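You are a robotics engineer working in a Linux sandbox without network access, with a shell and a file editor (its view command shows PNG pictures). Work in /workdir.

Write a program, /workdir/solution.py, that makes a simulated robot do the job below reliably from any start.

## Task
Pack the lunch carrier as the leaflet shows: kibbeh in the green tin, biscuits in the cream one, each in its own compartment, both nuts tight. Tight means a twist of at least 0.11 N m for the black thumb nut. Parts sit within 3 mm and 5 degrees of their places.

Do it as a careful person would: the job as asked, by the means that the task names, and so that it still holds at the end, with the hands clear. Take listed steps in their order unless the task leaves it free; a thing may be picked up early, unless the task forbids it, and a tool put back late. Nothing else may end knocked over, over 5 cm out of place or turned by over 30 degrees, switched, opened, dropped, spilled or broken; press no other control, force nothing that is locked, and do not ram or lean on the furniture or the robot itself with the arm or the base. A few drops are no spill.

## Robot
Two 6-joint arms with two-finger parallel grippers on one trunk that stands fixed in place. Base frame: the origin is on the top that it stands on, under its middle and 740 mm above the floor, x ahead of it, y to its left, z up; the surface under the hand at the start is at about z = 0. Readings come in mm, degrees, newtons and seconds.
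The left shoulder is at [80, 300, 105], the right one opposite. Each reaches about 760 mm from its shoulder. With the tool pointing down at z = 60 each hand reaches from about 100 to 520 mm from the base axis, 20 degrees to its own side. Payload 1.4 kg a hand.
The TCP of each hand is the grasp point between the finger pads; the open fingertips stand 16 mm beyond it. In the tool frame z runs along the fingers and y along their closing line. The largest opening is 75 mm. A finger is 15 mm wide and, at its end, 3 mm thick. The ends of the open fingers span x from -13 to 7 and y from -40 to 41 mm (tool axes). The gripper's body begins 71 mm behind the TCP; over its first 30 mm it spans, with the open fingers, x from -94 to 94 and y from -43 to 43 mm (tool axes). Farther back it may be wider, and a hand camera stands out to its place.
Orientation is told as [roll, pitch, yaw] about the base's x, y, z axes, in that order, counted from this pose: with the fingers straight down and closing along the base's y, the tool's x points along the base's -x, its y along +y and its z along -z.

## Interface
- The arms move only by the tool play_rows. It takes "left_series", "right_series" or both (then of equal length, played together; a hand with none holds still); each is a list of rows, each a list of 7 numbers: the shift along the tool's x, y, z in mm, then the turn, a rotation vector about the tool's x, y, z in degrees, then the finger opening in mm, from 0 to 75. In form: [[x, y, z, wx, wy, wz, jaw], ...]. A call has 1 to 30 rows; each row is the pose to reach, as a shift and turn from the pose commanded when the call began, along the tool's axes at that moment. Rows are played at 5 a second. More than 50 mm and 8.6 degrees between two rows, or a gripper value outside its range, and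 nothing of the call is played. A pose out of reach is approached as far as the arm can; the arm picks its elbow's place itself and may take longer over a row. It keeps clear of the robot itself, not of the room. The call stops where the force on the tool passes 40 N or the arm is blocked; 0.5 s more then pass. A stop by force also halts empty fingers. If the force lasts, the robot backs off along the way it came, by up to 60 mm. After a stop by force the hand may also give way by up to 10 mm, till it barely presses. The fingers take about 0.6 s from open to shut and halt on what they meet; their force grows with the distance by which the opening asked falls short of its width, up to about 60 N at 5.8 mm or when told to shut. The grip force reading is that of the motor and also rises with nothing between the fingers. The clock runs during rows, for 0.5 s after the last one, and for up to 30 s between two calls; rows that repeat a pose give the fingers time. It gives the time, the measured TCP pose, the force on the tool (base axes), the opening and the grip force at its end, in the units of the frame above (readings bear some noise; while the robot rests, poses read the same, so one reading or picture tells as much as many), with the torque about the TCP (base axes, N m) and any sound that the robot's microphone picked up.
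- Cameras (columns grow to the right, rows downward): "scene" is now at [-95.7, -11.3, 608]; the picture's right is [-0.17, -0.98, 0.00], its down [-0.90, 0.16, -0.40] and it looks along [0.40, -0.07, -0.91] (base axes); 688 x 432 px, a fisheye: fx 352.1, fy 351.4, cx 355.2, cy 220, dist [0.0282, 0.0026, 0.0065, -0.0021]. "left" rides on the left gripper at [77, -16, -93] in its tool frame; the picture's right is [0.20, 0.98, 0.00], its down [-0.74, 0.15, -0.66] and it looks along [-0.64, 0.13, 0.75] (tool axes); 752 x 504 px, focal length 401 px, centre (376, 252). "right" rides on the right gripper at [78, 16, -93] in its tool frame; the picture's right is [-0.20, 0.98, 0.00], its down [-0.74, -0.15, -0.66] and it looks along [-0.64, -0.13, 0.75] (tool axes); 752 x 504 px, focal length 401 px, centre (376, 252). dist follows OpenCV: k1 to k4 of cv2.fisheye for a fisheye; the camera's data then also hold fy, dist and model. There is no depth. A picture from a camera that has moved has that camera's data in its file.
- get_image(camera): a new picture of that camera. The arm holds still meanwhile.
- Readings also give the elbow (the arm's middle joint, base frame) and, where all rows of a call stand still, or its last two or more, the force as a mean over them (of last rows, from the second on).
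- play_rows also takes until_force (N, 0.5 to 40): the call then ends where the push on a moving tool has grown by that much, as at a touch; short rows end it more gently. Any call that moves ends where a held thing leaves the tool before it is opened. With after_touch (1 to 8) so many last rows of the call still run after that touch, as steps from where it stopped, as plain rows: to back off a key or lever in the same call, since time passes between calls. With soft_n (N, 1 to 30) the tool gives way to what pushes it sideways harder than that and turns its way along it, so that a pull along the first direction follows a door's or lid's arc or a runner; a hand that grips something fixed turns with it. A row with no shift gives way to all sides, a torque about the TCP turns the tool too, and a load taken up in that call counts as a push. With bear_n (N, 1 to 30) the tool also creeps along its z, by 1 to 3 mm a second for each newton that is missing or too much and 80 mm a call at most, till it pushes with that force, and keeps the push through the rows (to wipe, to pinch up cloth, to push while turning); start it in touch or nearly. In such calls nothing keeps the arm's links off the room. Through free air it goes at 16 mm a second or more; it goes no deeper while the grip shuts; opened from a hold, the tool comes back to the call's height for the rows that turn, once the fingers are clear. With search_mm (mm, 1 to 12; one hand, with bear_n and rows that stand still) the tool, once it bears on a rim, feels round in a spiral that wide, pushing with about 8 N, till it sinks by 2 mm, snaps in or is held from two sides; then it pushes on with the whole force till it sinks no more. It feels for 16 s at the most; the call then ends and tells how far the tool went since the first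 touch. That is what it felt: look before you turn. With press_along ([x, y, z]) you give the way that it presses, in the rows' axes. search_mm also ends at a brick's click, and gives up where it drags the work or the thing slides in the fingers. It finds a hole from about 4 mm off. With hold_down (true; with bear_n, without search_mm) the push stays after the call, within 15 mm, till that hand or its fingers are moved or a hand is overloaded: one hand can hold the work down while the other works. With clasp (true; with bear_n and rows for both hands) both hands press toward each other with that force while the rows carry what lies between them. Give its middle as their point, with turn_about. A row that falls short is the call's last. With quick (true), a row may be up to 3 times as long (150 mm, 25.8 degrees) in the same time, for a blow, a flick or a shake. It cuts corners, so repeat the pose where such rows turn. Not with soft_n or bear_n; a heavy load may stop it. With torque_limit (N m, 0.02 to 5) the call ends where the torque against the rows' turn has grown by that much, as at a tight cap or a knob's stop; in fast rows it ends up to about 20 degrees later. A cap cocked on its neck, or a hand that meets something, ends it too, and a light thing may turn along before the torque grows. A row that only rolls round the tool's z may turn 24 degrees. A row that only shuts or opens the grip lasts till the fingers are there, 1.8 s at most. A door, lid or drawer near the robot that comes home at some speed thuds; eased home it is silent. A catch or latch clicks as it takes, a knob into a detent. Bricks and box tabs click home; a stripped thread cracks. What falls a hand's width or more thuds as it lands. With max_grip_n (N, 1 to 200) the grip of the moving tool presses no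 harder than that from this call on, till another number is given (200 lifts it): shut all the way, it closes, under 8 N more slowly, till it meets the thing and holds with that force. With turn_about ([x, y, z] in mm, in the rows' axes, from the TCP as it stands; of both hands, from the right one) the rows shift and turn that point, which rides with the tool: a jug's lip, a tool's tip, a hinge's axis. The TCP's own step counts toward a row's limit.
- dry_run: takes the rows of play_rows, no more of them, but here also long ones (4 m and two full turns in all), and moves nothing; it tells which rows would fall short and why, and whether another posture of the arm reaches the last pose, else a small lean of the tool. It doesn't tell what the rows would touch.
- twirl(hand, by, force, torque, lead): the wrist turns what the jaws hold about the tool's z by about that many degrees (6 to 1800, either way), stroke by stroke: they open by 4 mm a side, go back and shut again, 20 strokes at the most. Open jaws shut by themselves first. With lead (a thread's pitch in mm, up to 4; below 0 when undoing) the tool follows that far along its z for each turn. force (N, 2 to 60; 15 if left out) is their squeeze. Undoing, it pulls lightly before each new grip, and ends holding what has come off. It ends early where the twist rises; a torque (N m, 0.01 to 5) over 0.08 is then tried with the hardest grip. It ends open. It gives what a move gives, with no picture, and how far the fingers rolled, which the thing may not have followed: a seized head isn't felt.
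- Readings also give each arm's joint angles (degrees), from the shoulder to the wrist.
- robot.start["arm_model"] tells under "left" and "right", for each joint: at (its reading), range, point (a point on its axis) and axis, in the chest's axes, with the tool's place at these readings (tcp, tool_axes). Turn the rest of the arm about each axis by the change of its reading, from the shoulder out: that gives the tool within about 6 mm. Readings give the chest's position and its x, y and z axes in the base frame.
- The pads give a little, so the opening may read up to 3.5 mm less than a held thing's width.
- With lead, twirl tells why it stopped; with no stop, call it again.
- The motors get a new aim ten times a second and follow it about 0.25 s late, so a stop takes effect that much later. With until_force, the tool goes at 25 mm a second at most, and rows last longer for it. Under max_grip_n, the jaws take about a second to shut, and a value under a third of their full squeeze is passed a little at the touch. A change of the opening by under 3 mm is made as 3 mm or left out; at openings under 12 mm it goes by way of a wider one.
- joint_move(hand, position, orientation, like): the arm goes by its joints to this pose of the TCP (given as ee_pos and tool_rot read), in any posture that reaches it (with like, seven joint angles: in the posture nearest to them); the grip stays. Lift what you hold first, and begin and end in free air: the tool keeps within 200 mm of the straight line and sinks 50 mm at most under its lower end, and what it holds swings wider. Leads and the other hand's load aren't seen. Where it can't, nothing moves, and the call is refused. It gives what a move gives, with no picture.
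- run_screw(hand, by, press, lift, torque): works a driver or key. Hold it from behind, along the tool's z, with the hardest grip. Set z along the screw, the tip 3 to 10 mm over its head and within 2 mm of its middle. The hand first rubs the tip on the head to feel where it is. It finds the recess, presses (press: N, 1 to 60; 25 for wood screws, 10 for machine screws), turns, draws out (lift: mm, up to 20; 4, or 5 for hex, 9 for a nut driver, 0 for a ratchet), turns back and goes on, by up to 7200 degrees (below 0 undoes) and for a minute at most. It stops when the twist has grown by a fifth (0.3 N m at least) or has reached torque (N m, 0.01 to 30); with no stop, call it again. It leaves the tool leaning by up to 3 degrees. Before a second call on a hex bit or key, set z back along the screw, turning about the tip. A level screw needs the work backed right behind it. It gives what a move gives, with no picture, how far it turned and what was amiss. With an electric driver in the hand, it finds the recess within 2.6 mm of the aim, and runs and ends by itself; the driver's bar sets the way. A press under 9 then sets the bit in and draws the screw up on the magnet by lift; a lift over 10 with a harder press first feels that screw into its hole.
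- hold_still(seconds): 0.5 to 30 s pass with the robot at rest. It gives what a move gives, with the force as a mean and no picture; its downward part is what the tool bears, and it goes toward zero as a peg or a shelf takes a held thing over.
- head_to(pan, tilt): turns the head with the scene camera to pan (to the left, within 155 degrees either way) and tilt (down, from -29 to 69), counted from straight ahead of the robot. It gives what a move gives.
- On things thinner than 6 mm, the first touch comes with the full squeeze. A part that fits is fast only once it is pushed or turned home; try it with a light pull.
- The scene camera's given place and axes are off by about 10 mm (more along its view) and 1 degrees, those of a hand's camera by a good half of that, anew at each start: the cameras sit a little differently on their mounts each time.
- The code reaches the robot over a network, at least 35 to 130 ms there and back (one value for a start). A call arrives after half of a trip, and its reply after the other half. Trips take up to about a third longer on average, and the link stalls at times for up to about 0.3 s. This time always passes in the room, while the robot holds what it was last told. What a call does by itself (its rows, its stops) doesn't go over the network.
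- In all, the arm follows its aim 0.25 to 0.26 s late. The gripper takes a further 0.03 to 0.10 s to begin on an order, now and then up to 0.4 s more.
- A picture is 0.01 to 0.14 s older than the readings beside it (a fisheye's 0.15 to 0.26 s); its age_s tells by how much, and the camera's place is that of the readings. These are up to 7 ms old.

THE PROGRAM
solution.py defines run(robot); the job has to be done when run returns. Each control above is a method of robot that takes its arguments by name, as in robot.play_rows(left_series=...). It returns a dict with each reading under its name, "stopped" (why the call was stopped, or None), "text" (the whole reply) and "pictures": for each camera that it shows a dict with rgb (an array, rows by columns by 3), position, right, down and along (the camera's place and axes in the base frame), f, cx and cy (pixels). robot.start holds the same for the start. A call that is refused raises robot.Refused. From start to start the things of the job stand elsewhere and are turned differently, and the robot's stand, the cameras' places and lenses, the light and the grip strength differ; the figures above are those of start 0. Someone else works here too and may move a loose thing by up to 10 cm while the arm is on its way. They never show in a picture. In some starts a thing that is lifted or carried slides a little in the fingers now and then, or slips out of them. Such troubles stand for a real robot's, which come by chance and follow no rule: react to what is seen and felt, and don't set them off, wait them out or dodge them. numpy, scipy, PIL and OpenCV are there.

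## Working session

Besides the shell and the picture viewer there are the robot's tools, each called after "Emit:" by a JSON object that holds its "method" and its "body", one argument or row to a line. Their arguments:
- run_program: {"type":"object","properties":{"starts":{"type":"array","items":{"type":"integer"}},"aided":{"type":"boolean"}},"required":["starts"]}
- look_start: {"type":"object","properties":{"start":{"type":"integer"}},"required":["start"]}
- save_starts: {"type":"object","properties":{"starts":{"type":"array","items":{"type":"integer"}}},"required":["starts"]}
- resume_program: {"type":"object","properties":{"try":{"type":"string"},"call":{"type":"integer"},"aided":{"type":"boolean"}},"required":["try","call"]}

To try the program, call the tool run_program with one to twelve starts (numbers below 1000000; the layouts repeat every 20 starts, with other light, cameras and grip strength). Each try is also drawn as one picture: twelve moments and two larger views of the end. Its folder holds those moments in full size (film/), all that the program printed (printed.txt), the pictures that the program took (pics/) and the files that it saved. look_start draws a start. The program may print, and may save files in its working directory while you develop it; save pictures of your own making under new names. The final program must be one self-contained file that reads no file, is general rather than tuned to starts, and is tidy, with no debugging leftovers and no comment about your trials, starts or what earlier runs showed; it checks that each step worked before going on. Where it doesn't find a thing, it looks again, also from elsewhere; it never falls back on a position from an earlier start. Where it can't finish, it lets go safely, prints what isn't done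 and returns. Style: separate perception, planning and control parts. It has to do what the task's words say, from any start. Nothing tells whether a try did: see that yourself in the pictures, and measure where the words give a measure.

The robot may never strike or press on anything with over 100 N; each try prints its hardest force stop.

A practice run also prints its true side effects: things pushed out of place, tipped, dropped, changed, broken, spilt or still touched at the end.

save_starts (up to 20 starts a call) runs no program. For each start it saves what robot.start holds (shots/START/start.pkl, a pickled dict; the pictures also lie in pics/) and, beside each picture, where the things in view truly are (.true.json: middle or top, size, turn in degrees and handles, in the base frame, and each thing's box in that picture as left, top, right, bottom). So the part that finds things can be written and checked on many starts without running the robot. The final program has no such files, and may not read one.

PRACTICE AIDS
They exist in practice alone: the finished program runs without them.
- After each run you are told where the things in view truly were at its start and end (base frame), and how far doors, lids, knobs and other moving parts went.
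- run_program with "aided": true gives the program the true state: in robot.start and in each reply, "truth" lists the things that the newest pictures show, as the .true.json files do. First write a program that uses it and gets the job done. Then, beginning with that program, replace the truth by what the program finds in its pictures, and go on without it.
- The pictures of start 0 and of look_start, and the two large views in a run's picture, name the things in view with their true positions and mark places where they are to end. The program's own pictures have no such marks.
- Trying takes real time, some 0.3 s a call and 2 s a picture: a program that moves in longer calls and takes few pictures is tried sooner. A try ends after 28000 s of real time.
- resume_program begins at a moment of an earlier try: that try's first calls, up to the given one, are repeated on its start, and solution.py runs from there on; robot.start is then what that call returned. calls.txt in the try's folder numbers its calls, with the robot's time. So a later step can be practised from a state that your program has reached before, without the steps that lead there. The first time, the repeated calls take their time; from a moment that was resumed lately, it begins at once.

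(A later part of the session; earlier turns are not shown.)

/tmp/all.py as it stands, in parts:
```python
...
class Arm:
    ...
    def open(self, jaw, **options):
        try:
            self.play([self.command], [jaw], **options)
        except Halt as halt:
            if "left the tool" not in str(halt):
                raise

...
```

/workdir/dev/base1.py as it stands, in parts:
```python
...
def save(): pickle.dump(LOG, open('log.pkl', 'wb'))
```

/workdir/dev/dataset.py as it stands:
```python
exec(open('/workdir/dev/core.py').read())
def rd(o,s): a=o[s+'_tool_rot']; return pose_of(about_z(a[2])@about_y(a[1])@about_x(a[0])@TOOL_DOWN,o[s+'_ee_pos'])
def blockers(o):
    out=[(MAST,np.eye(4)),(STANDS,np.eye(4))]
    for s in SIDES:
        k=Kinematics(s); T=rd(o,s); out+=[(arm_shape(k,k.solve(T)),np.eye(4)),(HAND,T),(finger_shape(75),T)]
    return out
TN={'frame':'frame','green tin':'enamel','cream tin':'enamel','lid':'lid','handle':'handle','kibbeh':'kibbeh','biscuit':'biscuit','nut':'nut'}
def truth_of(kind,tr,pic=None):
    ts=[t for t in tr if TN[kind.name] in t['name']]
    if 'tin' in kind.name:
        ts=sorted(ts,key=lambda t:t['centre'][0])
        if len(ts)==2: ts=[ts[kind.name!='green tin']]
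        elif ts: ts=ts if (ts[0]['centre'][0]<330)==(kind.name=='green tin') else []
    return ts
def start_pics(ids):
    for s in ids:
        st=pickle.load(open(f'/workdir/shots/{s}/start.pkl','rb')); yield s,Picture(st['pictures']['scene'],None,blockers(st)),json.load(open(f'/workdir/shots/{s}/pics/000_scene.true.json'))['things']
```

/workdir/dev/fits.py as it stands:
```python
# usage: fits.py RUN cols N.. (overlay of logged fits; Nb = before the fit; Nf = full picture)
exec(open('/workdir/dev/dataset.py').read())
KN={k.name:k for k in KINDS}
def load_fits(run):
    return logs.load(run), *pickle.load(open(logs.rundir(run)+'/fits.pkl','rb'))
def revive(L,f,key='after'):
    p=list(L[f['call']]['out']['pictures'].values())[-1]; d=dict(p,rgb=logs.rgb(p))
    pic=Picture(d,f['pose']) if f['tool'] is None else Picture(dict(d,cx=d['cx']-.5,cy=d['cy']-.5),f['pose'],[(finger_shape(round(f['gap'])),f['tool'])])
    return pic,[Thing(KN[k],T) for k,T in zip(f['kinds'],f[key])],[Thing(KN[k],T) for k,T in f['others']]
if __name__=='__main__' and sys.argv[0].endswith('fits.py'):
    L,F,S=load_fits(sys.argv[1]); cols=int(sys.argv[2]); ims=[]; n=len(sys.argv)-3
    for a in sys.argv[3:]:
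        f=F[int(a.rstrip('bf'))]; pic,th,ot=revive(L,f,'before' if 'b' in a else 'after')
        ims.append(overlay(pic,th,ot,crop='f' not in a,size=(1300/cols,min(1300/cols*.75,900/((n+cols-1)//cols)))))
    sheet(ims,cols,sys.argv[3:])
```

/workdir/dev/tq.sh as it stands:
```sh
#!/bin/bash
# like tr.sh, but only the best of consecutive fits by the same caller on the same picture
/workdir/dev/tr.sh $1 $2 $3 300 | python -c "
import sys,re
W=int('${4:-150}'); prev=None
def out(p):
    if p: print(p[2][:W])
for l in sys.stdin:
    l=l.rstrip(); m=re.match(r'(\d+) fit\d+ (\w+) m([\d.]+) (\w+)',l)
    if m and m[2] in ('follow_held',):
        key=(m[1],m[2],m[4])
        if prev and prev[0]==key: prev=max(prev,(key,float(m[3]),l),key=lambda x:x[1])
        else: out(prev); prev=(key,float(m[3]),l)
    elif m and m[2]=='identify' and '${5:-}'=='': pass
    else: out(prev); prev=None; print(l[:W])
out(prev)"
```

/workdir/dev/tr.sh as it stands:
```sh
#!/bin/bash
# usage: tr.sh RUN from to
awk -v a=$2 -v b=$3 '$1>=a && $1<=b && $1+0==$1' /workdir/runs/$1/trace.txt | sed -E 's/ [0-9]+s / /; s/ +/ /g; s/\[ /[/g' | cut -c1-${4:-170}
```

Emit:
{"method": "run_program", "body": {
  "starts": [61,63,64,65,70,72,78,79,87,97,82,80],
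  "aided": true
}}

```text
start 61: the program ran to its end; ended at 2209 s after 1465 calls; force stops 0; side effects: none; picture: runs/044_start61/film.png
truly, at the start (base frame, mm): lunch carrier frame middle [197.0, 63.0, 56.0], turned 176.0 degrees; enamel tin middle [193.0, 356.0, 28.0], turned -95.0 degrees; enamel tin middle [357.0, 362.0, 28.0], turned -92.0 degrees; kibbeh ball middle [129.0, -98.0, 16.0], turned 155.0 degrees; maamoul biscuit middle [172.0, -164.0, 21.0], turned 148.0 degrees; kibbeh ball middle [257.0, -108.0, 21.0], turned -90.0 degrees; maamoul biscuit middle [257.0, -173.0, 21.0], turned -90.0 degrees; kibbeh ball middle [356.0, -85.0, 21.0], turned -123.0 degrees; maamoul biscuit middle [327.0, -173.0, 21.0], turned -90.0 degrees; kibbeh ball middle [411.0, 122.0, 13.0], turned 36.0 degrees; maamoul biscuit middle [402.0, -159.0, 21.0], turned 28.0 degrees; carrier lid middle [425.0, -303.0, 22.0], turned 122.0 degrees; carrying handle middle [265.0, -283.0, 35.0], turned -90.0 degrees; black thumb nut middle [225.0, -272.0, 18.0], turned 173.0 degrees; black thumb nut middle [19.0, -119.0, 10.0], turned -69.0 degrees; tin board middle [293.0, 309.0, 4.0], turned -90.0 degrees
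truly, at the end (base frame, mm): lunch carrier frame middle [211.0, 65.0, 56.0], turned 157.0 degrees; enamel tin middle [211.0, 65.0, 28.0], turned -22.0 degrees; enamel tin middle [212.0, 65.0, 68.0], turned 158.0 degrees; carrier lid middle [212.0, 65.0, 96.0], turned 146.0 degrees; carrying handle middle [212.0, 65.0, 119.0], turned 158.0 degrees; black thumb nut middle [139.0, 95.0, 107.0], turned -117.0 degrees; black thumb nut middle [283.0, 36.0, 107.0], turned 165.0 degrees; yellow t-shirt middle [260.0, 567.0, 36.0], its own corners (two of the hem, then the upper outer ends) [[191.0, 573.0, 1.0], [254.0, 562.0, 1.0], [317.0, 506.0, 12.0], [201.0, 623.0, 4.0]], the middle of its top edge [346.0, 564.0, 2.0], 17% lying open; napkin middle [285.0, -488.0, 17.0], its own corners [[278.0, -456.0, 1.0], [365.0, -484.0, 1.0], [290.0, -413.0, 27.0], [166.0, -435.0, 2.0]], 25% lying open; tin board middle [293.0, 309.0, 4.0], turned -90.0 degrees; pastry board middle [296.0, -229.0, 4.0], turned -90.0 degrees
The lunch carrier is packed and both nuts are tight.

start 63: the program ran to its end; ended at 2378 s after 1459 calls; force stops 0; side effects: none; picture: runs/044_start63/film.png
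truly, at the start (base frame, mm): lunch carrier frame middle [189.0, 31.0, 56.0], turned 179.0 degrees; enamel tin middle [211.0, 254.0, 28.0], turned -92.0 degrees; enamel tin middle [369.0, 163.0, 28.0], turned -89.0 degrees; kibbeh ball middle [159.0, -144.0, 21.0], turned -30.0 degrees; maamoul biscuit middle [170.0, -232.0, 21.0], turned -62.0 degrees; kibbeh ball middle [257.0, -158.0, 21.0], turned -90.0 degrees; maamoul biscuit middle [257.0, -223.0, 21.0], turned -90.0 degrees; kibbeh ball middle [341.0, -30.0, 13.0], turned 21.0 degrees; maamoul biscuit middle [359.0, -165.0, 21.0], turned 69.0 degrees; kibbeh ball middle [427.0, -117.0, 17.0], turned -48.0 degrees; maamoul biscuit middle [397.0, -223.0, 21.0], turned -90.0 degrees; carrier lid middle [454.0, -380.0, 21.0], turned 81.0 degrees; carrying handle middle [265.0, -333.0, 35.0], turned -90.0 degrees; black thumb nut middle [190.0, -293.0, 18.0], turned -90.0 degrees; pastry board middle [295.0, -278.0, 4.0], turned -90.0 degrees; tin board middle [287.0, 252.0, 4.0], turned -92.0 degrees
truly, at the end (base frame, mm): lunch carrier frame middle [192.0, 33.0, 56.0], turned 174.0 degrees; enamel tin middle [193.0, 32.0, 28.0], turned 173.0 degrees; enamel tin middle [193.0, 33.0, 68.0], turned 174.0 degrees; carrier lid middle [193.0, 33.0, 96.0], turned 162.0 degrees; carrying handle middle [191.0, 32.0, 119.0], turned -6.0 degrees; black thumb nut middle [114.0, 41.0, 107.0], turned 117.0 degrees; black thumb nut middle [269.0, 24.0, 107.0], turned -159.0 degrees; yellow t-shirt middle [260.0, 517.0, 36.0], its own corners (two of the hem, then the upper outer ends) [[191.0, 523.0, 1.0], [254.0, 512.0, 1.0], [317.0, 456.0, 12.0], [201.0, 573.0, 4.0]], the middle of its top edge [346.0, 514.0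, 2.0], 17% lying open; napkin middle [285.0, -538.0, 17.0], its own corners [[278.0, -506.0, 1.0], [365.0, -534.0, 1.0], [290.0, -463.0, 27.0], [166.0, -485.0, 2.0]], 25% lying open; pastry board middle [295.0, -278.0, 4.0], turned -90.0 degrees; tin board middle [287.0, 252.0, 4.0], turned -92.0 degrees
The lunch carrier is packed and both nuts are tight.

start 64: the program ran to its end; ended at 2323 s after 1471 calls; force stops 0; side effects: none; picture: runs/044_start64/film.png
truly, at the start (base frame, mm): lunch carrier frame middle [287.0, 153.0, 56.0], turned 116.0 degrees; enamel tin middle [224.0, 400.0, 28.0], turned -90.0 degrees; enamel tin middle [401.0, 459.0, 28.0], turned -180.0 degrees; kibbeh ball middle [152.0, 34.0, 17.0], turned -6.0 degrees; maamoul biscuit middle [154.0, -167.0, 21.0], turned 27.0 degrees; kibbeh ball middle [257.0, -8.0, 21.0], turned -90.0 degrees; maamoul biscuit middle [257.0, -73.0, 21.0], turned -90.0 degrees; kibbeh ball middle [327.0, -8.0, 21.0], turned -90.0 degrees; maamoul biscuit middle [348.0, -82.0, 21.0], turned 103.0 degrees; kibbeh ball middle [426.0, 87.0, 13.0], turned -80.0 degrees; maamoul biscuit middle [424.0, -76.0, 21.0], turned 123.0 degrees; carrier lid middle [457.0, -218.0, 21.0], turned 157.0 degrees; carrying handle middle [265.0, -183.0, 35.0], turned -90.0 degrees; black thumb nut middle [216.0, -168.0, 18.0], turned 94.0 degrees; black thumb nut middle [29.0, -90.0, 10.0], turned 35.0 degrees; napkin middle [285.0, -388.0, 17.0], its own corners [[278.0, -356.0, 1.0], [365.0, -384.0, 1.0], [290.0, -313.0, 27.0], [166.0, -335.0, 2.0]], 25% lying open
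truly, at the end (base frame, mm): lunch carrier frame middle [287.0, 152.0, 56.0], turned 115.0 degrees; enamel tin middle [287.0, 153.0, 28.0], turned -65.0 degrees; enamel tin middle [288.0, 152.0, 68.0], turned 115.0 degrees; carrier lid middle [287.0, 152.0, 96.0], turned -144.0 degrees; carrying handle middle [287.0, 152.0, 119.0], turned -65.0 degrees; black thumb nut middle [320.0, 82.0, 107.0], turned 113.0 degrees; black thumb nut middle [254.0, 223.0, 107.0], turned 121.0 degrees; napkin middle [285.0, -388.0, 17.0], its own corners [[278.0, -356.0, 1.0], [365.0, -384.0, 1.0], [290.0, -313.0, 27.0], [166.0, -335.0, 2.0]], 25% lying open; tin board middle [300.0, 400.0, 4.0], turned -90.0 degrees; yellow t-shirt middle [260.0, 667.0, 36.0], its own corners (two of the hem, then the upper outer ends) [[191.0, 673.0, 1.0], [254.0, 662.0, 1.0], [317.0, 606.0, 12.0], [201.0, 723.0, 4.0]], the middle of its top edge [346.0, 664.0, 2.0], 17% lying open
The lunch carrier is packed and both nuts are tight.

start 65: the program ran to its end; ended at 1971 s after 1344 calls; force stops 0; side effects: none; picture: runs/044_start65/film.png
truly, at the start (base frame, mm): lunch carrier frame middle [294.0, 97.0, 56.0], turned -101.0 degrees; enamel tin middle [267.0, 412.0, 28.0], turned -75.0 degrees; enamel tin middle [510.0, 401.0, 28.0], turned 14.0 degrees; kibbeh ball middle [160.0, -45.0, 13.0], turned -146.0 degrees; maamoul biscuit middle [237.0, -123.0, 21.0], turned -90.0 degrees; kibbeh ball middle [307.0, -58.0, 21.0], turned -90.0 degrees; maamoul biscuit middle [307.0, -123.0, 21.0], turned -90.0 degrees; kibbeh ball middle [365.0, -73.0, 21.0], turned -37.0 degrees; maamoul biscuit middle [411.0, 62.0, 13.0], turned 160.0 degrees; kibbeh ball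 middle [467.0, 143.0, 13.0], turned -38.0 degrees; maamoul biscuit middle [473.0, 73.0, 13.0], turned 113.0 degrees; carrier lid middle [483.0, -242.0, 22.0], turned -9.0 degrees; carrying handle middle [315.0, -233.0, 35.0], turned -90.0 degrees; black thumb nut middle [212.0, -177.0, 18.0], turned -42.0 degrees; black thumb nut middle [198.0, -252.0, 18.0], turned 129.0 degrees; tin board middle [350.0, 350.0, 4.0], turned -90.0 degrees
truly, at the end (base frame, mm): lunch carrier frame middle [300.0, 105.0, 56.0], turned -102.0 degrees; enamel tin middle [301.0, 106.0, 28.0], turned -103.0 degrees; enamel tin middle [301.0, 105.0, 68.0], turned -102.0 degrees; carrier lid middle [301.0, 104.0, 96.0], turned 22.0 degrees; carrying handle middle [300.0, 105.0, 119.0], turned -102.0 degrees; black thumb nut middle [284.0, 29.0, 107.0], turned -38.0 degrees; black thumb nut middle [317.0, 181.0, 107.0], turned 173.0 degrees; napkin middle [335.0, -438.0, 17.0], its own corners [[328.0, -406.0, 1.0], [415.0, -434.0, 1.0], [340.0, -363.0, 27.0], [216.0, -385.0, 2.0]], 25% lying open; tin board middle [350.0, 350.0, 4.0], turned -90.0 degrees; yellow t-shirt middle [310.0, 617.0, 36.0], its own corners (two of the hem, then the upper outer ends) [[241.0, 623.0, 1.0], [304.0, 612.0, 1.0], [367.0, 556.0, 12.0], [251.0, 673.0, 4.0]], the middle of its top edge [396.0, 614.0, 2.0], 17% lying open
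The lunch carrier is packed and both nuts are tight.

start 70: the program ran to its end; ended at 2207 s after 1635 calls; force stops 0; side effects: none; picture: runs/044_start70/film.png
truly, at the start (base frame, mm): lunch carrier frame middle [365.0, 104.0, 56.0], turned -15.0 degrees; enamel tin middle [274.0, 350.0, 28.0], turned -90.0 degrees; enamel tin middle [426.0, 350.0, 28.0], turned -90.0 degrees; kibbeh ball middle [151.0, -13.0, 13.0], turned -92.0 degrees; maamoul biscuit middle [205.0, -143.0, 21.0], turned -55.0 degrees; kibbeh ball middle [307.0, -58.0, 21.0], turned -90.0 degrees; maamoul biscuit middle [307.0, -123.0, 21.0], turned -90.0 degrees; kibbeh ball middle [390.0, -39.0, 21.0], turned -36.0 degrees; maamoul biscuit middle [377.0, -123.0, 21.0], turned -90.0 degrees; kibbeh ball middle [447.0, -58.0, 21.0], turned -90.0 degrees; maamoul biscuit middle [437.0, -122.0, 21.0], turned 0.0 degrees; carrier lid middle [440.0, -226.0, 22.0], turned 1.0 degrees; carrying handle middle [315.0, -233.0, 35.0], turned -90.0 degrees; black thumb nut middle [211.0, -216.0, 18.0], turned -50.0 degrees; black thumb nut middle [153.0, -268.0, 10.0], turned 37.0 degrees; tin board middle [350.0, 350.0, 4.0], turned -90.0 degrees
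truly, at the end (base frame, mm): lunch carrier frame middle [365.0, 97.0, 56.0], turned -23.0 degrees; enamel tin middle [365.0, 97.0, 28.0], turned 156.0 degrees; enamel tin middle [366.0, 97.0, 68.0], turned 157.0 degrees; carrier lid middle [367.0, 96.0, 96.0], turned -6.0 degrees; carrying handle middle [366.0, 97.0, 119.0], turned -23.0 degrees; black thumb nut middle [293.0, 128.0, 107.0], turned -15.0 degrees; black thumb nut middle [437.0, 66.0, 107.0], turned 25.0 degrees; napkin middle [335.0, -438.0, 17.0], its own corners [[328.0, -406.0, 1.0], [415.0, -434.0, 1.0], [340.0, -363.0, 26.0], [216.0, -386.0, 2.0]], 25% lying open; tin board middle [350.0, 350.0, 4.0], turned -90.0 degrees; yellow t-shirt middle [310.0, 617.0, 36.0], its own corners (two of the hem, then the upper outer ends) [[241.0, 623.0, 1.0], [304.0, 612.0, 1.0], [367.0, 556.0, 12.0], [251.0, 673.0, 4.0]], the middle of its top edge [396.0, 614.0, 2.0], 17% lying open
The lunch carrier is packed and both nuts are tight.

start 72: the program ran to its end; ended at 5682 s after 1186 calls; force stops 0; side effects: none; picture: runs/044_start72/film.png
truly, at the start (base frame, mm): lunch carrier frame middle [307.0, 101.0, 56.0], turned -40.0 degrees; enamel tin middle [274.0, 350.0, 28.0], turned -90.0 degrees; enamel tin middle [434.0, 309.0, 28.0], turned -91.0 degrees; kibbeh ball middle [103.0, -13.0, 13.0], turned -60.0 degrees; maamoul biscuit middle [208.0, -117.0, 21.0], turned 164.0 degrees; kibbeh ball middle [307.0, -58.0, 21.0], turned -90.0 degrees; maamoul biscuit middle [307.0, -123.0, 21.0], turned -90.0 degrees; kibbeh ball middle [377.0, -58.0, 21.0], turned -90.0 degrees; maamoul biscuit middle [377.0, -123.0, 21.0], turned -90.0 degrees; kibbeh ball middle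 [480.0, -14.0, 16.0], turned -150.0 degrees; maamoul biscuit middle [457.0, -127.0, 21.0], turned -180.0 degrees; carrier lid middle [425.0, -243.0, 22.0], turned -90.0 degrees; carrying handle middle [315.0, -233.0, 35.0], turned -90.0 degrees; black thumb nut middle [228.0, -221.0, 18.0], turned 128.0 degrees; black thumb nut middle [55.0, -100.0, 10.0], turned -15.0 degrees; tin board middle [350.0, 350.0, 4.0], turned -90.0 degrees
truly, at the end (base frame, mm): lunch carrier frame middle [307.0, 101.0, 56.0], turned -40.0 degrees; enamel tin middle [306.0, 101.0, 28.0], turned 139.0 degrees; enamel tin middle [434.0, 309.0, 28.0], turned -91.0 degrees; kibbeh ball middle [276.0, 100.0, 25.0], turned 48.0 degrees; maamoul biscuit middle [208.0, -117.0, 21.0], turned 164.0 degrees; kibbeh ball middle [304.0, 135.0, 25.0], turned -116.0 degrees; maamoul biscuit middle [307.0, -123.0, 21.0], turned -90.0 degrees; kibbeh ball middle [309.0, 67.0, 25.0], turned -41.0 degrees; maamoul biscuit middle [377.0, -123.0, 21.0], turned -90.0 degrees; kibbeh ball middle [480.0, -14.0, 16.0], turned -150.0 degrees; maamoul biscuit middle [457.0, -127.0, 21.0], turned -180.0 degrees; carrier lid middle [425.0, -243.0, 22.0], turned -90.0 degrees; carrying handle middle [315.0, -233.0, 35.0], turned -90.0 degrees; black thumb nut middle [228.0, -221.0, 18.0], turned 128.0 degrees; black thumb nut middle [55.0, -100.0, 10.0], turned -15.0 degrees; napkin middle [335.0, -438.0, 17.0], its own corners [[328.0, -406.0, 1.0], [415.0, -434.0, 1.0], [340.0, -363.0, 27.0], [216.0, -385.0, 2.0]], 25% lying open
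Stopped, as a kibbeh is nowhere to be seen. Not done: 1 x cream tin not packed, 1 x lid not packed, 1 x handle not packed, 1 x kibbeh not packed, 4 x biscuit not packed, 2 x nut not packed, nuts not tightened.

start 78: the program ran to its end; ended at 2128 s after 1392 calls; force stops 0; side effects: none; picture: runs/044_start78/film.png
truly, at the start (base frame, mm): lunch carrier frame middle [347.0, 126.0, 56.0], turned 164.0 degrees; enamel tin middle [274.0, 350.0, 28.0], turned -90.0 degrees; enamel tin middle [513.0, 400.0, 27.0], turned 3.0 degrees; kibbeh ball middle [153.0, -33.0, 13.0], turned 145.0 degrees; maamoul biscuit middle [237.0, -123.0, 21.0], turned -90.0 degrees; kibbeh ball middle [307.0, -58.0, 21.0], turned -90.0 degrees; maamoul biscuit middle [307.0, -123.0, 21.0], turned -90.0 degrees; kibbeh ball middle [377.0, -58.0, 21.0], turned -90.0 degrees; maamoul biscuit middle [377.0, -123.0, 21.0], turned -90.0 degrees; kibbeh ball middle [443.0, -32.0, 21.0], turned 87.0 degrees; maamoul biscuit middle [465.0, -118.0, 21.0], turned 41.0 degrees; carrier lid middle [497.0, -251.0, 22.0], turned -77.0 degrees; carrying handle middle [315.0, -233.0, 35.0], turned -90.0 degrees; black thumb nut middle [264.0, -212.0, 18.0], turned 176.0 degrees; black thumb nut middle [197.0, -241.0, 18.0], turned 42.0 degrees; tin board middle [350.0, 350.0, 4.0], turned -90.0 degrees
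truly, at the end (base frame, mm): lunch carrier frame middle [347.0, 126.0, 56.0], turned 164.0 degrees; enamel tin middle [347.0, 126.0, 28.0], turned 164.0 degrees; enamel tin middle [347.0, 126.0, 68.0], turned -15.0 degrees; maamoul biscuit middle [330.0, 156.0, 65.0], turned -74.0 degrees; maamoul biscuit middle [364.0, 99.0, 65.0], turned -76.0 degrees; maamoul biscuit middle [376.0, 143.0, 65.0], turned -1.0 degrees; maamoul biscuit middle [319.0, 111.0, 65.0], turned 57.0 degrees; carrier lid middle [497.0, -251.0, 22.0], turned -77.0 degrees; carrying handle middle [315.0, -233.0, 35.0], turned -90.0 degrees; black thumb nut middle [264.0, -212.0, 18.0], turned 176.0 degrees; black thumb nut middle [197.0, -241.0, 18.0], turned 42.0 degrees; napkin middle [335.0, -438.0, 17.0], its own corners [[328.0, -406.0, 1.0], [415.0, -434.0, 1.0], [340.0, -363.0, 27.0], [216.0, -385.0, 2.0]], 25% lying open; tin board middle [350.0, 350.0, 4.0], turned -90.0 degrees; yellow t-shirt middle [310.0, 617.0, 36.0], its own corners (two of the hem, then the upper outer ends) [[241.0, 623.0, 1.0], [304.0, 612.0, 1.0], [367.0, 556.0, 12.0], [251.0, 673.0, 4.0]], the middle of its top edge [396.0, 614.0, 2.0], 17% lying open
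Stopped, as the fingers missed the lid. Not done: 1 x lid not packed, 1 x handle not packed, 2 x nut not packed, nuts not tightened.

start 79: the program ran to its end; ended at 2105 s after 1412 calls; force stops 0; side effects: none; picture: runs/044_start79/film.png
truly, at the start (base frame, mm): lunch carrier frame middle [291.0, 12.0, 56.0], turned -90.0 degrees; enamel tin middle [244.0, 311.0, 28.0], turned 135.0 degrees; enamel tin middle [479.0, 302.0, 28.0], turned 164.0 degrees; kibbeh ball middle [202.0, -100.0, 16.0], turned 1.0 degrees; maamoul biscuit middle [237.0, -223.0, 21.0], turned -90.0 degrees; kibbeh ball middle [308.0, -134.0, 21.0], turned 41.0 degrees; maamoul biscuit middle [307.0, -223.0, 21.0], turned -90.0 degrees; kibbeh ball middle [377.0, -158.0, 21.0], turned -90.0 degrees; maamoul biscuit middle [377.0, -223.0, 21.0], turned -90.0 degrees; kibbeh ball middle [455.0, -10.0, 13.0], turned -155.0 degrees; maamoul biscuit middle [455.0, -69.0, 13.0], turned -71.0 degrees; carrier lid middle [431.0, -371.0, 22.0], turned 173.0 degrees; carrying handle middle [315.0, -333.0, 35.0], turned -90.0 degrees; black thumb nut middle [209.0, -285.0, 18.0], turned -145.0 degrees; pastry board middle [345.0, -278.0, 4.0], turned -90.0 degrees; tin board middle [343.0, 252.0, 4.0], turned -92.0 degrees
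truly, at the end (base frame, mm): lunch carrier frame middle [298.0, 12.0, 56.0], turned -99.0 degrees; enamel tin middle [299.0, 12.0, 28.0], turned 82.0 degrees; enamel tin middle [299.0, 11.0, 68.0], turned 81.0 degrees; carrier lid middle [298.0, 11.0, 96.0], turned -180.0 degrees; carrying handle middle [299.0, 12.0, 119.0], turned 81.0 degrees; black thumb nut middle [310.0, 89.0, 107.0], turned -73.0 degrees; black thumb nut middle [287.0, -65.0, 107.0], turned -166.0 degrees; yellow t-shirt middle [310.0, 517.0, 36.0], its own corners (two of the hem, then the upper outer ends) [[241.0, 523.0, 1.0], [304.0, 512.0, 1.0], [367.0, 456.0, 12.0], [251.0, 573.0, 4.0]], the middle of its top edge [396.0, 514.0, 2.0], 17% lying open; napkin middle [335.0, -538.0, 17.0], its own corners [[328.0, -506.0, 1.0], [415.0, -534.0, 1.0], [340.0, -463.0, 27.0], [216.0, -485.0, 2.0]], 25% lying open; pastry board middle [345.0, -278.0, 4.0], turned -90.0 degrees; tin board middle [343.0, 252.0, 4.0], turned -92.0 degrees
The lunch carrier is packed and both nuts are tight.

start 87: the program ran to its end; ended at 2179 s after 1447 calls; force stops 0; side effects: none; picture: runs/044_start87/film.png
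truly, at the start (base frame, mm): lunch carrier frame middle [251.0, -147.0, 56.0], turned -89.0 degrees; enamel tin middle [245.0, 150.0, 28.0], turned 161.0 degrees; enamel tin middle [426.0, 100.0, 28.0], turned -90.0 degrees; kibbeh ball middle [214.0, -300.0, 21.0], turned -106.0 degrees; maamoul biscuit middle [237.0, -373.0, 21.0], turned -90.0 degrees; kibbeh ball middle [391.0, -405.0, 21.0], turned 71.0 degrees; maamoul biscuit middle [357.0, -485.0, 21.0], turned -90.0 degrees; kibbeh ball middle [408.0, -140.0, 13.0], turned 74.0 degrees; maamoul biscuit middle [369.0, -284.0, 21.0], turned -18.0 degrees; kibbeh ball middle [427.0, -224.0, 13.0], turned -95.0 degrees; maamoul biscuit middle [480.0, -354.0, 21.0], turned -162.0 degrees; carrier lid middle [461.0, -507.0, 22.0], turned 82.0 degrees; carrying handle middle [315.0, -483.0, 35.0], turned -90.0 degrees; black thumb nut middle [227.0, -439.0, 18.0], turned -74.0 degrees; black thumb nut middle [156.0, -355.0, 10.0], turned 174.0 degrees; yellow t-shirt middle [310.0, 367.0, 36.0], its own corners (two of the hem, then the upper outer ends) [[241.0, 373.0, 1.0], [304.0, 362.0, 1.0], [367.0, 306.0, 12.0], [251.0, 423.0, 4.0]], the middle of its top edge [396.0, 364.0, 2.0], 17% lying open
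truly, at the end (base frame, mm): lunch carrier frame middle [247.0, -150.0, 56.0], turned -121.0 degrees; enamel tin middle [248.0, -150.0, 28.0], turned 59.0 degrees; enamel tin middle [248.0, -150.0, 68.0], turned -121.0 degrees; carrier lid middle [248.0, -151.0, 96.0], turned 126.0 degrees; carrying handle middle [247.0, -150.0, 119.0], turned 60.0 degrees; black thumb nut middle [287.0, -83.0, 107.0], turned -25.0 degrees; black thumb nut middle [207.0, -218.0, 107.0], turned 24.0 degrees; yellow t-shirt middle [310.0, 367.0, 36.0], its own corners (two of the hem, then the upper outer ends) [[241.0, 373.0, 1.0], [304.0, 362.0, 1.0], [367.0, 306.0, 12.0], [251.0, 423.0, 4.0]], the middle of its top edge [396.0, 364.0, 2.0], 17% lying open; pastry board middle [345.0, -428.0, 4.0], turned -90.0 degrees
The lunch carrier is packed and both nuts are tight.

start 97: the program ran to its end; ended at 2256 s after 1512 calls; force stops 0; side effects: none; picture: runs/044_start97/film.png
truly, at the start (base frame, mm): lunch carrier frame middle [178.0, 157.0, 56.0], turned 88.0 degrees; enamel tin middle [218.0, 402.0, 28.0], turned -88.0 degrees; enamel tin middle [377.0, 345.0, 28.0], turned -97.0 degrees; kibbeh ball middle [119.0, 5.0, 16.0], turned -90.0 degrees; maamoul biscuit middle [170.0, -53.0, 21.0], turned -170.0 degrees; kibbeh ball middle [257.0, -8.0, 21.0], turned -90.0 degrees; maamoul biscuit middle [257.0, -73.0, 21.0], turned -90.0 degrees; kibbeh ball middle [338.0, 174.0, 13.0], turned -128.0 degrees; maamoul biscuit middle [329.0, 9.0, 21.0], turned -145.0 degrees; kibbeh ball middle [432.0, 91.0, 13.0], turned 180.0 degrees; maamoul biscuit middle [397.0, -73.0, 21.0], turned -90.0 degrees; carrier lid middle [397.0, -186.0,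 22.0], turned 35.0 degrees; carrying handle middle [265.0, -183.0, 35.0], turned -90.0 degrees; black thumb nut middle [154.0, -123.0, 18.0], turned 146.0 degrees; black thumb nut middle [42.0, -75.0, 10.0], turned -118.0 degrees; napkin middle [285.0, -388.0, 17.0], its own corners [[278.0, -356.0, 1.0], [365.0, -384.0, 1.0], [290.0, -313.0, 27.0], [166.0, -335.0, 2.0]], 25% lying open
truly, at the end (base frame, mm): lunch carrier frame middle [175.0, 157.0, 56.0], turned 89.0 degrees; enamel tin middle [175.0, 158.0, 28.0], turned -91.0 degrees; enamel tin middle [174.0, 157.0, 68.0], turned -91.0 degrees; carrier lid middle [174.0, 157.0, 96.0], turned 18.0 degrees; carrying handle middle [174.0, 158.0, 119.0], turned -91.0 degrees; black thumb nut middle [173.0, 79.0, 107.0], turned 73.0 degrees; black thumb nut middle [176.0, 235.0, 107.0], turned 19.0 degrees; napkin middle [285.0, -388.0, 17.0], its own corners [[278.0, -356.0, 1.0], [365.0, -384.0, 1.0], [290.0, -313.0, 27.0], [166.0, -335.0, 2.0]], 25% lying open; tin board middle [294.0, 405.0, 4.0], turned -88.0 degrees; yellow t-shirt middle [260.0, 667.0, 36.0], its own corners (two of the hem, then the upper outer ends) [[191.0, 673.0, 1.0], [254.0, 662.0, 1.0], [317.0, 606.0, 12.0], [201.0, 723.0, 4.0]], the middle of its top edge [346.0, 664.0, 2.0], 17% lying open
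The lunch carrier is packed and both nuts are tight.

start 82: the program ran to its end; ended at 1895 s after 1394 calls; force stops 0; side effects: none; picture: runs/044_start82/film.png
truly, at the start (base frame, mm): lunch carrier frame middle [326.0, 207.0, 56.0], turned -47.0 degrees; enamel tin middle [292.0, 542.0, 28.0], turned 175.0 degrees; enamel tin middle [494.0, 513.0, 28.0], turned -180.0 degrees; kibbeh ball middle [124.0, 69.0, 13.0], turned -16.0 degrees; maamoul biscuit middle [237.0, -23.0, 21.0], turned -90.0 degrees; kibbeh ball middle [307.0, 42.0, 21.0], turned -90.0 degrees; maamoul biscuit middle [307.0, -23.0, 21.0], turned -90.0 degrees; kibbeh ball middle [377.0, 42.0, 21.0], turned -90.0 degrees; maamoul biscuit middle [377.0, -23.0, 21.0], turned -90.0 degrees; kibbeh ball middle [460.0, -13.0, 21.0], turned -162.0 degrees; maamoul biscuit middle [471.0, 160.0, 13.0], turned 73.0 degrees; carrier lid middle [465.0, -181.0, 22.0], turned 87.0 degrees; carrying handle middle [315.0, -133.0, 35.0], turned -90.0 degrees; black thumb nut middle [222.0, -116.0, 18.0], turned -22.0 degrees; black thumb nut middle [102.0, -26.0, 10.0], turned 108.0 degrees; napkin middle [335.0, -338.0, 17.0], its own corners [[328.0, -306.0, 1.0], [415.0, -334.0, 1.0], [340.0, -263.0, 27.0], [216.0, -285.0, 2.0]], 25% lying open
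truly, at the end (base frame, mm): lunch carrier frame middle [326.0, 216.0, 56.0], turned -51.0 degrees; enamel tin middle [326.0, 216.0, 28.0], turned 129.0 degrees; enamel tin middle [326.0, 215.0, 68.0], turned 129.0 degrees; carrier lid middle [326.0, 215.0, 96.0], turned 158.0 degrees; carrying handle middle [326.0, 215.0, 119.0], turned -51.0 degrees; black thumb nut middle [277.0, 276.0, 107.0], turned -39.0 degrees; black thumb nut middle [375.0, 155.0, 107.0], turned -175.0 degrees; napkin middle [335.0, -338.0, 17.0], its own corners [[328.0, -306.0, 1.0], [415.0, -334.0, 1.0], [340.0, -263.0, 27.0], [216.0, -285.0, 2.0]], 25% lying open; tin board middle [350.0, 450.0, 4.0], turned -90.0 degrees
The lunch carrier is packed and both nuts are tight.

start 80: the program ran to its end; ended at 2216 s after 1479 calls; force stops 0; side effects: none; picture: runs/044_start80/film.png
truly, at the start (base frame, mm): lunch carrier frame middle [216.0, 31.0, 56.0], turned -1.0 degrees; enamel tin middle [256.0, 302.0, 28.0], turned 120.0 degrees; enamel tin middle [426.0, 300.0, 28.0], turned -90.0 degrees; kibbeh ball middle [154.0, -101.0, 13.0], turned -18.0 degrees; maamoul biscuit middle [237.0, -173.0, 21.0], turned -90.0 degrees; kibbeh ball middle [307.0, -108.0, 21.0], turned -90.0 degrees; maamoul biscuit middle [307.0, -173.0, 21.0], turned -90.0 degrees; kibbeh ball middle [400.0, 0.0, 13.0], turned 87.0 degrees; maamoul biscuit middle [401.0, -169.0, 21.0], turned -36.0 degrees; kibbeh ball middle [472.0, 25.0, 13.0], turned -31.0 degrees; maamoul biscuit middle [419.0, 132.0, 13.0], turned -26.0 degrees; carrier lid middle [425.0, -293.0, 22.0], turned -90.0 degrees; carrying handle middle [315.0, -283.0, 35.0], turned -90.0 degrees; black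 thumb nut middle [252.0, -255.0, 18.0], turned 6.0 degrees; black thumb nut middle [205.0, -327.0, 18.0], turned -176.0 degrees; tin board middle [350.0, 300.0, 4.0], turned -90.0 degrees
truly, at the end (base frame, mm): lunch carrier frame middle [218.0, 26.0, 56.0], turned -6.0 degrees; enamel tin middle [218.0, 25.0, 28.0], turned -6.0 degrees; enamel tin middle [218.0, 26.0, 68.0], turned 174.0 degrees; carrier lid middle [218.0, 26.0, 96.0], turned -80.0 degrees; carrying handle middle [218.0, 25.0, 119.0], turned 174.0 degrees; black thumb nut middle [140.0, 34.0, 107.0], turned 46.0 degrees; black thumb nut middle [295.0, 17.0, 107.0], turned 173.0 degrees; napkin middle [335.0, -488.0, 17.0], its own corners [[328.0, -456.0, 1.0], [415.0, -484.0, 1.0], [340.0, -413.0, 27.0], [216.0, -435.0, 2.0]], 25% lying open; yellow t-shirt middle [310.0, 567.0, 36.0], its own corners (two of the hem, then the upper outer ends) [[241.0, 573.0, 1.0], [304.0, 562.0, 1.0], [367.0, 506.0, 12.0], [251.0, 623.0, 4.0]], the middle of its top edge [396.0, 564.0, 2.0], 17% lying open; tin board middle [350.0, 300.0, 4.0], turned -90.0 degrees; pastry board middle [345.0, -228.0, 4.0], turned -90.0 degrees
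The lunch carrier is packed and both nuts are tight.
```

```bash
cd /workdir; for s in 72 78; do grep -E "TROUBLE|ERROR|!!|choose|grip |search" runs/044_start$s/trace.txt | awk -v a=$([ $s = 72 ] && echo 240 || echo 860) '$1>a' | sed -E "s/ [0-9]+s / /; s/ +/ /g" | cut -c1-120 | head -32; echo; done
```

```text
243 choose right lean12 cost3.5 at[376. -57.4 18.6]
257 grip jaw0 gap31.4 f4.3
290 choose right lean34 cost5.1 at[477.2 -14.5 16.9]
293 TROUBLE choose Trouble('neither arm can get hold of the kibbeh')
295 choose right lean34 cost5.1 at[476.6 -14.6 17.2]
298 TROUBLE choose Trouble('neither arm can get hold of the kibbeh')
300 search kibbeh
402 search_carrier kibbeh
405 TROUBLE choose Trouble('neither arm can get hold of the kibbeh')
408 search kibbeh
510 search_carrier kibbeh
513 TROUBLE choose Trouble('neither arm can get hold of the kibbeh')
516 search kibbeh
618 search_carrier kibbeh
621 choose right lean38 cost4.4 at[296. 78.9 40. ]
625 TROUBLE choose Trouble('neither arm can get hold of the kibbeh')
628 search kibbeh
730 search_carrier kibbeh
733 TROUBLE choose Trouble('neither arm can get hold of the kibbeh')
736 search kibbeh
838 search_carrier kibbeh
841 choose left lean0 cost2.7 at[293.9 81.4 44.8]
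844 choose right lean24 cost8.3 at[300.5 71. 41.7]
844 choose right lean24 cost6.8 at[300.5 71. 41.7]
848 choose right lean24 cost5.9 at[285.1 74.1 46.6]
851 TROUBLE advance Trouble('the kibbeh lies otherwise than it seemed')
854 choose left lean0 cost3.9 at[272.3 82. 54.5]
857 TROUBLE advance Trouble('the kibbeh is not where it was')
860 search kibbeh
962 search_carrier kibbeh
965 TROUBLE choose Trouble('neither arm can get hold of the kibbeh')
968 search kibbeh

867 grip jaw0 gap0.0 f40.2
868 TROUBLE advance Trouble('the fingers missed the lid')
871 choose left lean24 cost4.3 at[349.8 125.9 91.4]
874 choose left lean24 cost4.0 at[352.1 125.2 89.9]
886 grip jaw0 gap0.0 f40.3
887 TROUBLE advance Trouble('the fingers missed the lid')
890 choose left lean12 cost4.4 at[350.8 124.8 89.8]
893 choose left lean13 cost3.6 at[350.5 129.2 88.9]
906 grip jaw0 gap0.0 f36.1
907 TROUBLE advance Trouble('the fingers missed the lid')
910 choose left lean12 cost4.2 at[351. 129.5 88.6]
913 choose left lean13 cost4.7 at[351.1 124.3 89.6]
924 grip jaw0 gap0.0 f39.6
925 TROUBLE advance Trouble('the fingers missed the lid')
928 choose left lean12 cost4.2 at[348.2 126.4 92.8]
931 choose left lean12 cost3.5 at[347.4 125.7 92.8]
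944 grip jaw0 gap0.0 f40.3
945 TROUBLE advance Trouble('the fingers missed the lid')
948 choose left lean12 cost4.2 at[347.5 125.8 92.9]
951 choose left lean12 cost3.8 at[348.2 127. 92.7]
963 grip jaw0 gap0.0 f40.1
964 TROUBLE advance Trouble('the fingers missed the lid')
967 choose left lean12 cost4.6 at[348.5 127.6 92.7]
970 TROUBLE advance Trouble('the lid is not where it was')
972 search lid
1074 search_carrier lid
1078 choose right lean33 cost4.7 at[354.3 131.6 87.8]
1081 choose right lean34 cost4.5 at[352.3 129.9 89.7]
1093 grip jaw0 gap0.0 f38.3
1094 TROUBLE advance Trouble('the fingers missed the lid')
1098 choose left lean12 cost4.4 at[350.1 130.8 91. ]
1101 TROUBLE advance Trouble('the lid is not where it was')
```

```bash
cd /workdir; dev/tq.sh 044_start72 288 299 150; echo; grep -nE "advance lid" runs/044_start78/trace.txt | head -3;  dev/tq.sh 044_start78 $(grep -E "advance lid" runs/044_start78/trace.txt | head -1 | cut -d' ' -f1) 868 150 x | head -50
```

```text
289 fit219 measure m0.60 frame err[-2.4 0.3 0.6] y-0.1 t0.7/0 kibbeh err[-3.8 -1.9 1.2] t1.2/0
289 accept True [0. 0. 2. -0.5 0.7 0. ]
290 advance kibbeh
290 choose right lean34 cost5.1 at[477.2 -14.5 16.9]
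293 fit220 examine m0.49 kibbeh err[-3.6 -1.4 -1.5] t5.0/22
293 TROUBLE choose Trouble('neither arm can get hold of the kibbeh')
293 recover Trouble('neither arm can get hold of the kibbeh')
295 take_stock cream tin err[0.6 0.5 -0.6] y-0.3 t0.5/0; lid err[-0.7 -0.8 -4.7] t1.4/0; handle err[-0.7 -2.2 -0.9] y-0.0 t1.0/0; biscuit err[1.3 -3. 
295 advance kibbeh
295 choose right lean34 cost5.1 at[476.6 -14.6 17.2]
298 fit238 examine m0.56 kibbeh err[1.2 1.1 -4.4] t8.8/22
298 TROUBLE choose Trouble('neither arm can get hold of the kibbeh')
298 recover Trouble('neither arm can get hold of the kibbeh')

297:725 948s advance lid
313:832 1174s advance lid
326:852 1202s advance lid
725 advance lid
725 search lid
738 fit430 identify m0.69 nut err[232.6 332.9 -3.3] t1.2/0
752 fit437 identify m0.47 nut err[-188.1 234.4 -9.2] t0.5/0
764 fit444 identify m0.49 lid err[0.1 0.9 -2.3] t4.0/9
764 fit445 identify m0.46 nut err[221.9 -295.3 -3.2] t0.3/0
775 fit449 identify m0.86 nut err[2.9 -28.1 -5.3] t1.6/0
775 fit450 identify m0.96 nut err[1.4 -2. 4.9] t1.1/0
775 fit451 identify m0.54 nut err[-121.8 -51.8 -8.8] t0.4/0
781 fit452 identify m0.53 lid err[-644.6 408.6 -11.6] t2.1/9
781 fit454 identify m0.47 nut err[-172.8 471.8 0.5] t1.3/0
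781 fit455 identify m0.81 nut err[88.4 525.9 -5.2] t2.0/0
828 search_carrier lid
832 fit470 measure m0.78 frame err[-0.2 0.5 1.1] y1.0 t0.6/0 biscuit err[-0.9 -0.2 1.5] t1.1/0
832 fit471 identify m0.63 lid err[-144. 380.6 67.5] t1.3/9
832 accept False [4.7 4.5 -7.5 0.5 0.7 15. ]
832 advance lid
832 choose left lean11 cost4.2 at[353. 129.6 89.5]
836 fit472 examine m0.70 lid err[-145. 378.1 67.1] t0.9/9
836 fit473 identify m0.73 lid err[-144.9 378.1 67.1] t0.9/9
836 fit474 identify m0.82 nut err[229.3 302.4 -8.2] t0.3/0
836 choose left lean12 cost3.6 at[352.1 127.1 89.1]
839 fit475 examine m0.59 lid err[-145.2 378. 67.7] t0.3/9
839 fit476 identify m0.61 lid err[-143.4 376.4 67.5] t1.0/9
847 descend left -0.0 err[-0.7 -0.2 -0. 0. 0. 0. ]
848 grip jaw0 gap0.0 f37.9
849 TROUBLE advance Trouble('the fingers missed the lid')
849 recover Trouble('the fingers missed the lid')
852 take_stock handle err[-0.3 -0.6 6.7] y0.1 t0.0/0; nut err[-1.5 -2.1 -5.4] t0.0/0; nut err[-0.9 -2.2 -5.3] t0.1/0; lid err[-143.4 376.4 67.5] t0.0/
852 advance lid
852 choose left lean24 cost4.3 at[353.6 125.4 89.5]
855 fit480 examine m0.64 lid err[-144.7 377.5 67.1] t0.4/9
855 fit481 identify m0.64 lid err[-144.6 377.5 67.1] t0.3/9
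855 fit487 identify m0.77 nut err[248.2 285.1 -5.8] t0.8/0
855 choose left lean24 cost3.8 at[352.3 126.5 89.1]
858 fit488 examine m0.53 lid err[-145.2 378.6 68. ] t0.4/9
858 fit489 identify m0.72 lid err[-147.2 376.9 69.4] t0.8/9
866 descend left -0.6 err[-0.2 -0.6 -0.6 -0.1 -0.2 -0.1]
867 grip jaw0 gap0.0 f40.2
868 TROUBLE advance Trouble('the fingers missed the lid')
868 recover Trouble('the fingers missed the lid')
```

```bash
cd /workdir; dev/tq.sh 044_start72 293 298 130 x | head -24; grep -E "take_stock" runs/044_start78/trace.txt | cut -c1-420 | head -2; grep -E " lid " runs/044_start78/trace.txt | grep -v take_stock | awk '$1<725' | cut -c1-120 | head; python dev/fits.py 044_start72 3 220 220f 238 ; cp /tmp/a.png /tmp/b.png; python dev/fits.py 044_start78 2 444 444f; python - <<'E'
from PIL import Image
a=Image.open('/tmp/b.png'); b=Image.open('/tmp/a.png'); im=Image.new('RGB',(max(a.width,b.width),a.height+b.height)); im.paste(a,(0,0)); im.paste(b,(0,a.height)); im.save('/tmp/a.png')
E
```

```text
293 fit220 examine m0.49 kibbeh err[-3.6 -1.4 -1.5] t5.0/22
293 fit221 identify m0.46 kibbeh err[-4.3 -1.6 -0.9] t3.1/22
293 fit222 identify m0.71 kibbeh err[0.1 -1.9 -1.9] t57.7/22
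293 fit223 identify m0.74 kibbeh err[2.3 -0.3 -4. ] t89.2/22
293 fit229 identify m0.54 handle err[112.8 209.6 -7.6] y-86.1 t1.8/0
293 fit230 identify m0.49 handle err[114.6 209.9 -7.7] y-86.0 t5.6/0
293 fit231 identify m0.49 handle err[113.2 209.8 -8.1] y-86.8 t3.2/0
293 fit232 identify m0.50 handle err[114.1 209.9 -7.4] y-86.0 t6.2/0
293 fit233 identify m0.52 handle err[113.6 209.8 -8.5] y-86.9 t4.3/0
293 TROUBLE choose Trouble('neither arm can get hold of the kibbeh')
293 recover Trouble('neither arm can get hold of the kibbeh')
295 take_stock cream tin err[0.6 0.5 -0.6] y-0.3 t0.5/0; lid err[-0.7 -0.8 -4.7] t1.4/0; handle err[-0.7 -2.2 -0.9] y-0.0 t1.0/0; 
295 advance kibbeh
295 choose right lean34 cost5.1 at[476.6 -14.6 17.2]
298 fit238 examine m0.56 kibbeh err[1.2 1.1 -4.4] t8.8/22
298 fit240 identify m0.69 kibbeh err[-1.6 0. -2.2] t58.1/22
298 fit241 identify m0.76 kibbeh err[1.7 2. -5. ] t89.4/22
298 TROUBLE choose Trouble('neither arm can get hold of the kibbeh')
298 recover Trouble('neither arm can get hold of the kibbeh')
5 9s take_stock green tin err[ 9.4 13.4 -3.7] y-0.0 t1.3/0; cream tin err[14.2 10.1 -3.4] y-1.4 t6.0/7; handle err[-6.1  9.6 -5.5] y-0.9 t0.8/0; kibbeh err[-1.6  7.3 -4.5] t0.1/0; kibbeh err[-1.2  7.8 -4.8] t0.1/0; kibbeh err[-4.5 11.7  4.5] t0.1/0; kibbeh err[-1.3  8.9 -5. ] t0.3/0; biscuit err[-4.8  6.5 -3.4] t0.1/0; biscuit err[-4.1  8.2 -3.8] t0.0/0; biscuit err[-4.5 10.  -3.8] t0.0/0; biscuit err[-4.3  6.8 -4.2]
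50 109s take_stock green tin err[-1.4  1.3  0. ] y0.2 t0.7/0; cream tin err[-0.4  2.3  0.7] y0.6 t7.2/7; handle err[-3.2 -0.5 -2. ] y0.3 t0.7/0; kibbeh err[ 0.9 -0.1 -4.3] t0.1/0; kibbeh err[ 1.1 -0.8 -4.6] t0.1/0; kibbeh err[-0.1 -0.7 -4.6] t0.2/0; kibbeh err[-5.2 -0.3  4.8] t0.2/0; biscuit err[-0.8 -2.4 -3.6] t0.1/0; biscuit err[-0.8 -2.5 -3.7] t0.1/0; biscuit err[-2.3 -1.5 -3.9] t0.0/0; biscuit err[-1.8 -1.7 -3. ]
158 224s  fit112 identify m0.61 lid err[-513.   249.1  -12.7] t0.8/9
316 448s  fit227 identify m0.50 lid err[ 4.4 -3.8 -3.1] t3.0/9
521 695s  fit350 identify m0.56 lid err[ 15.  -14.4  -9. ] t3.1/9
```

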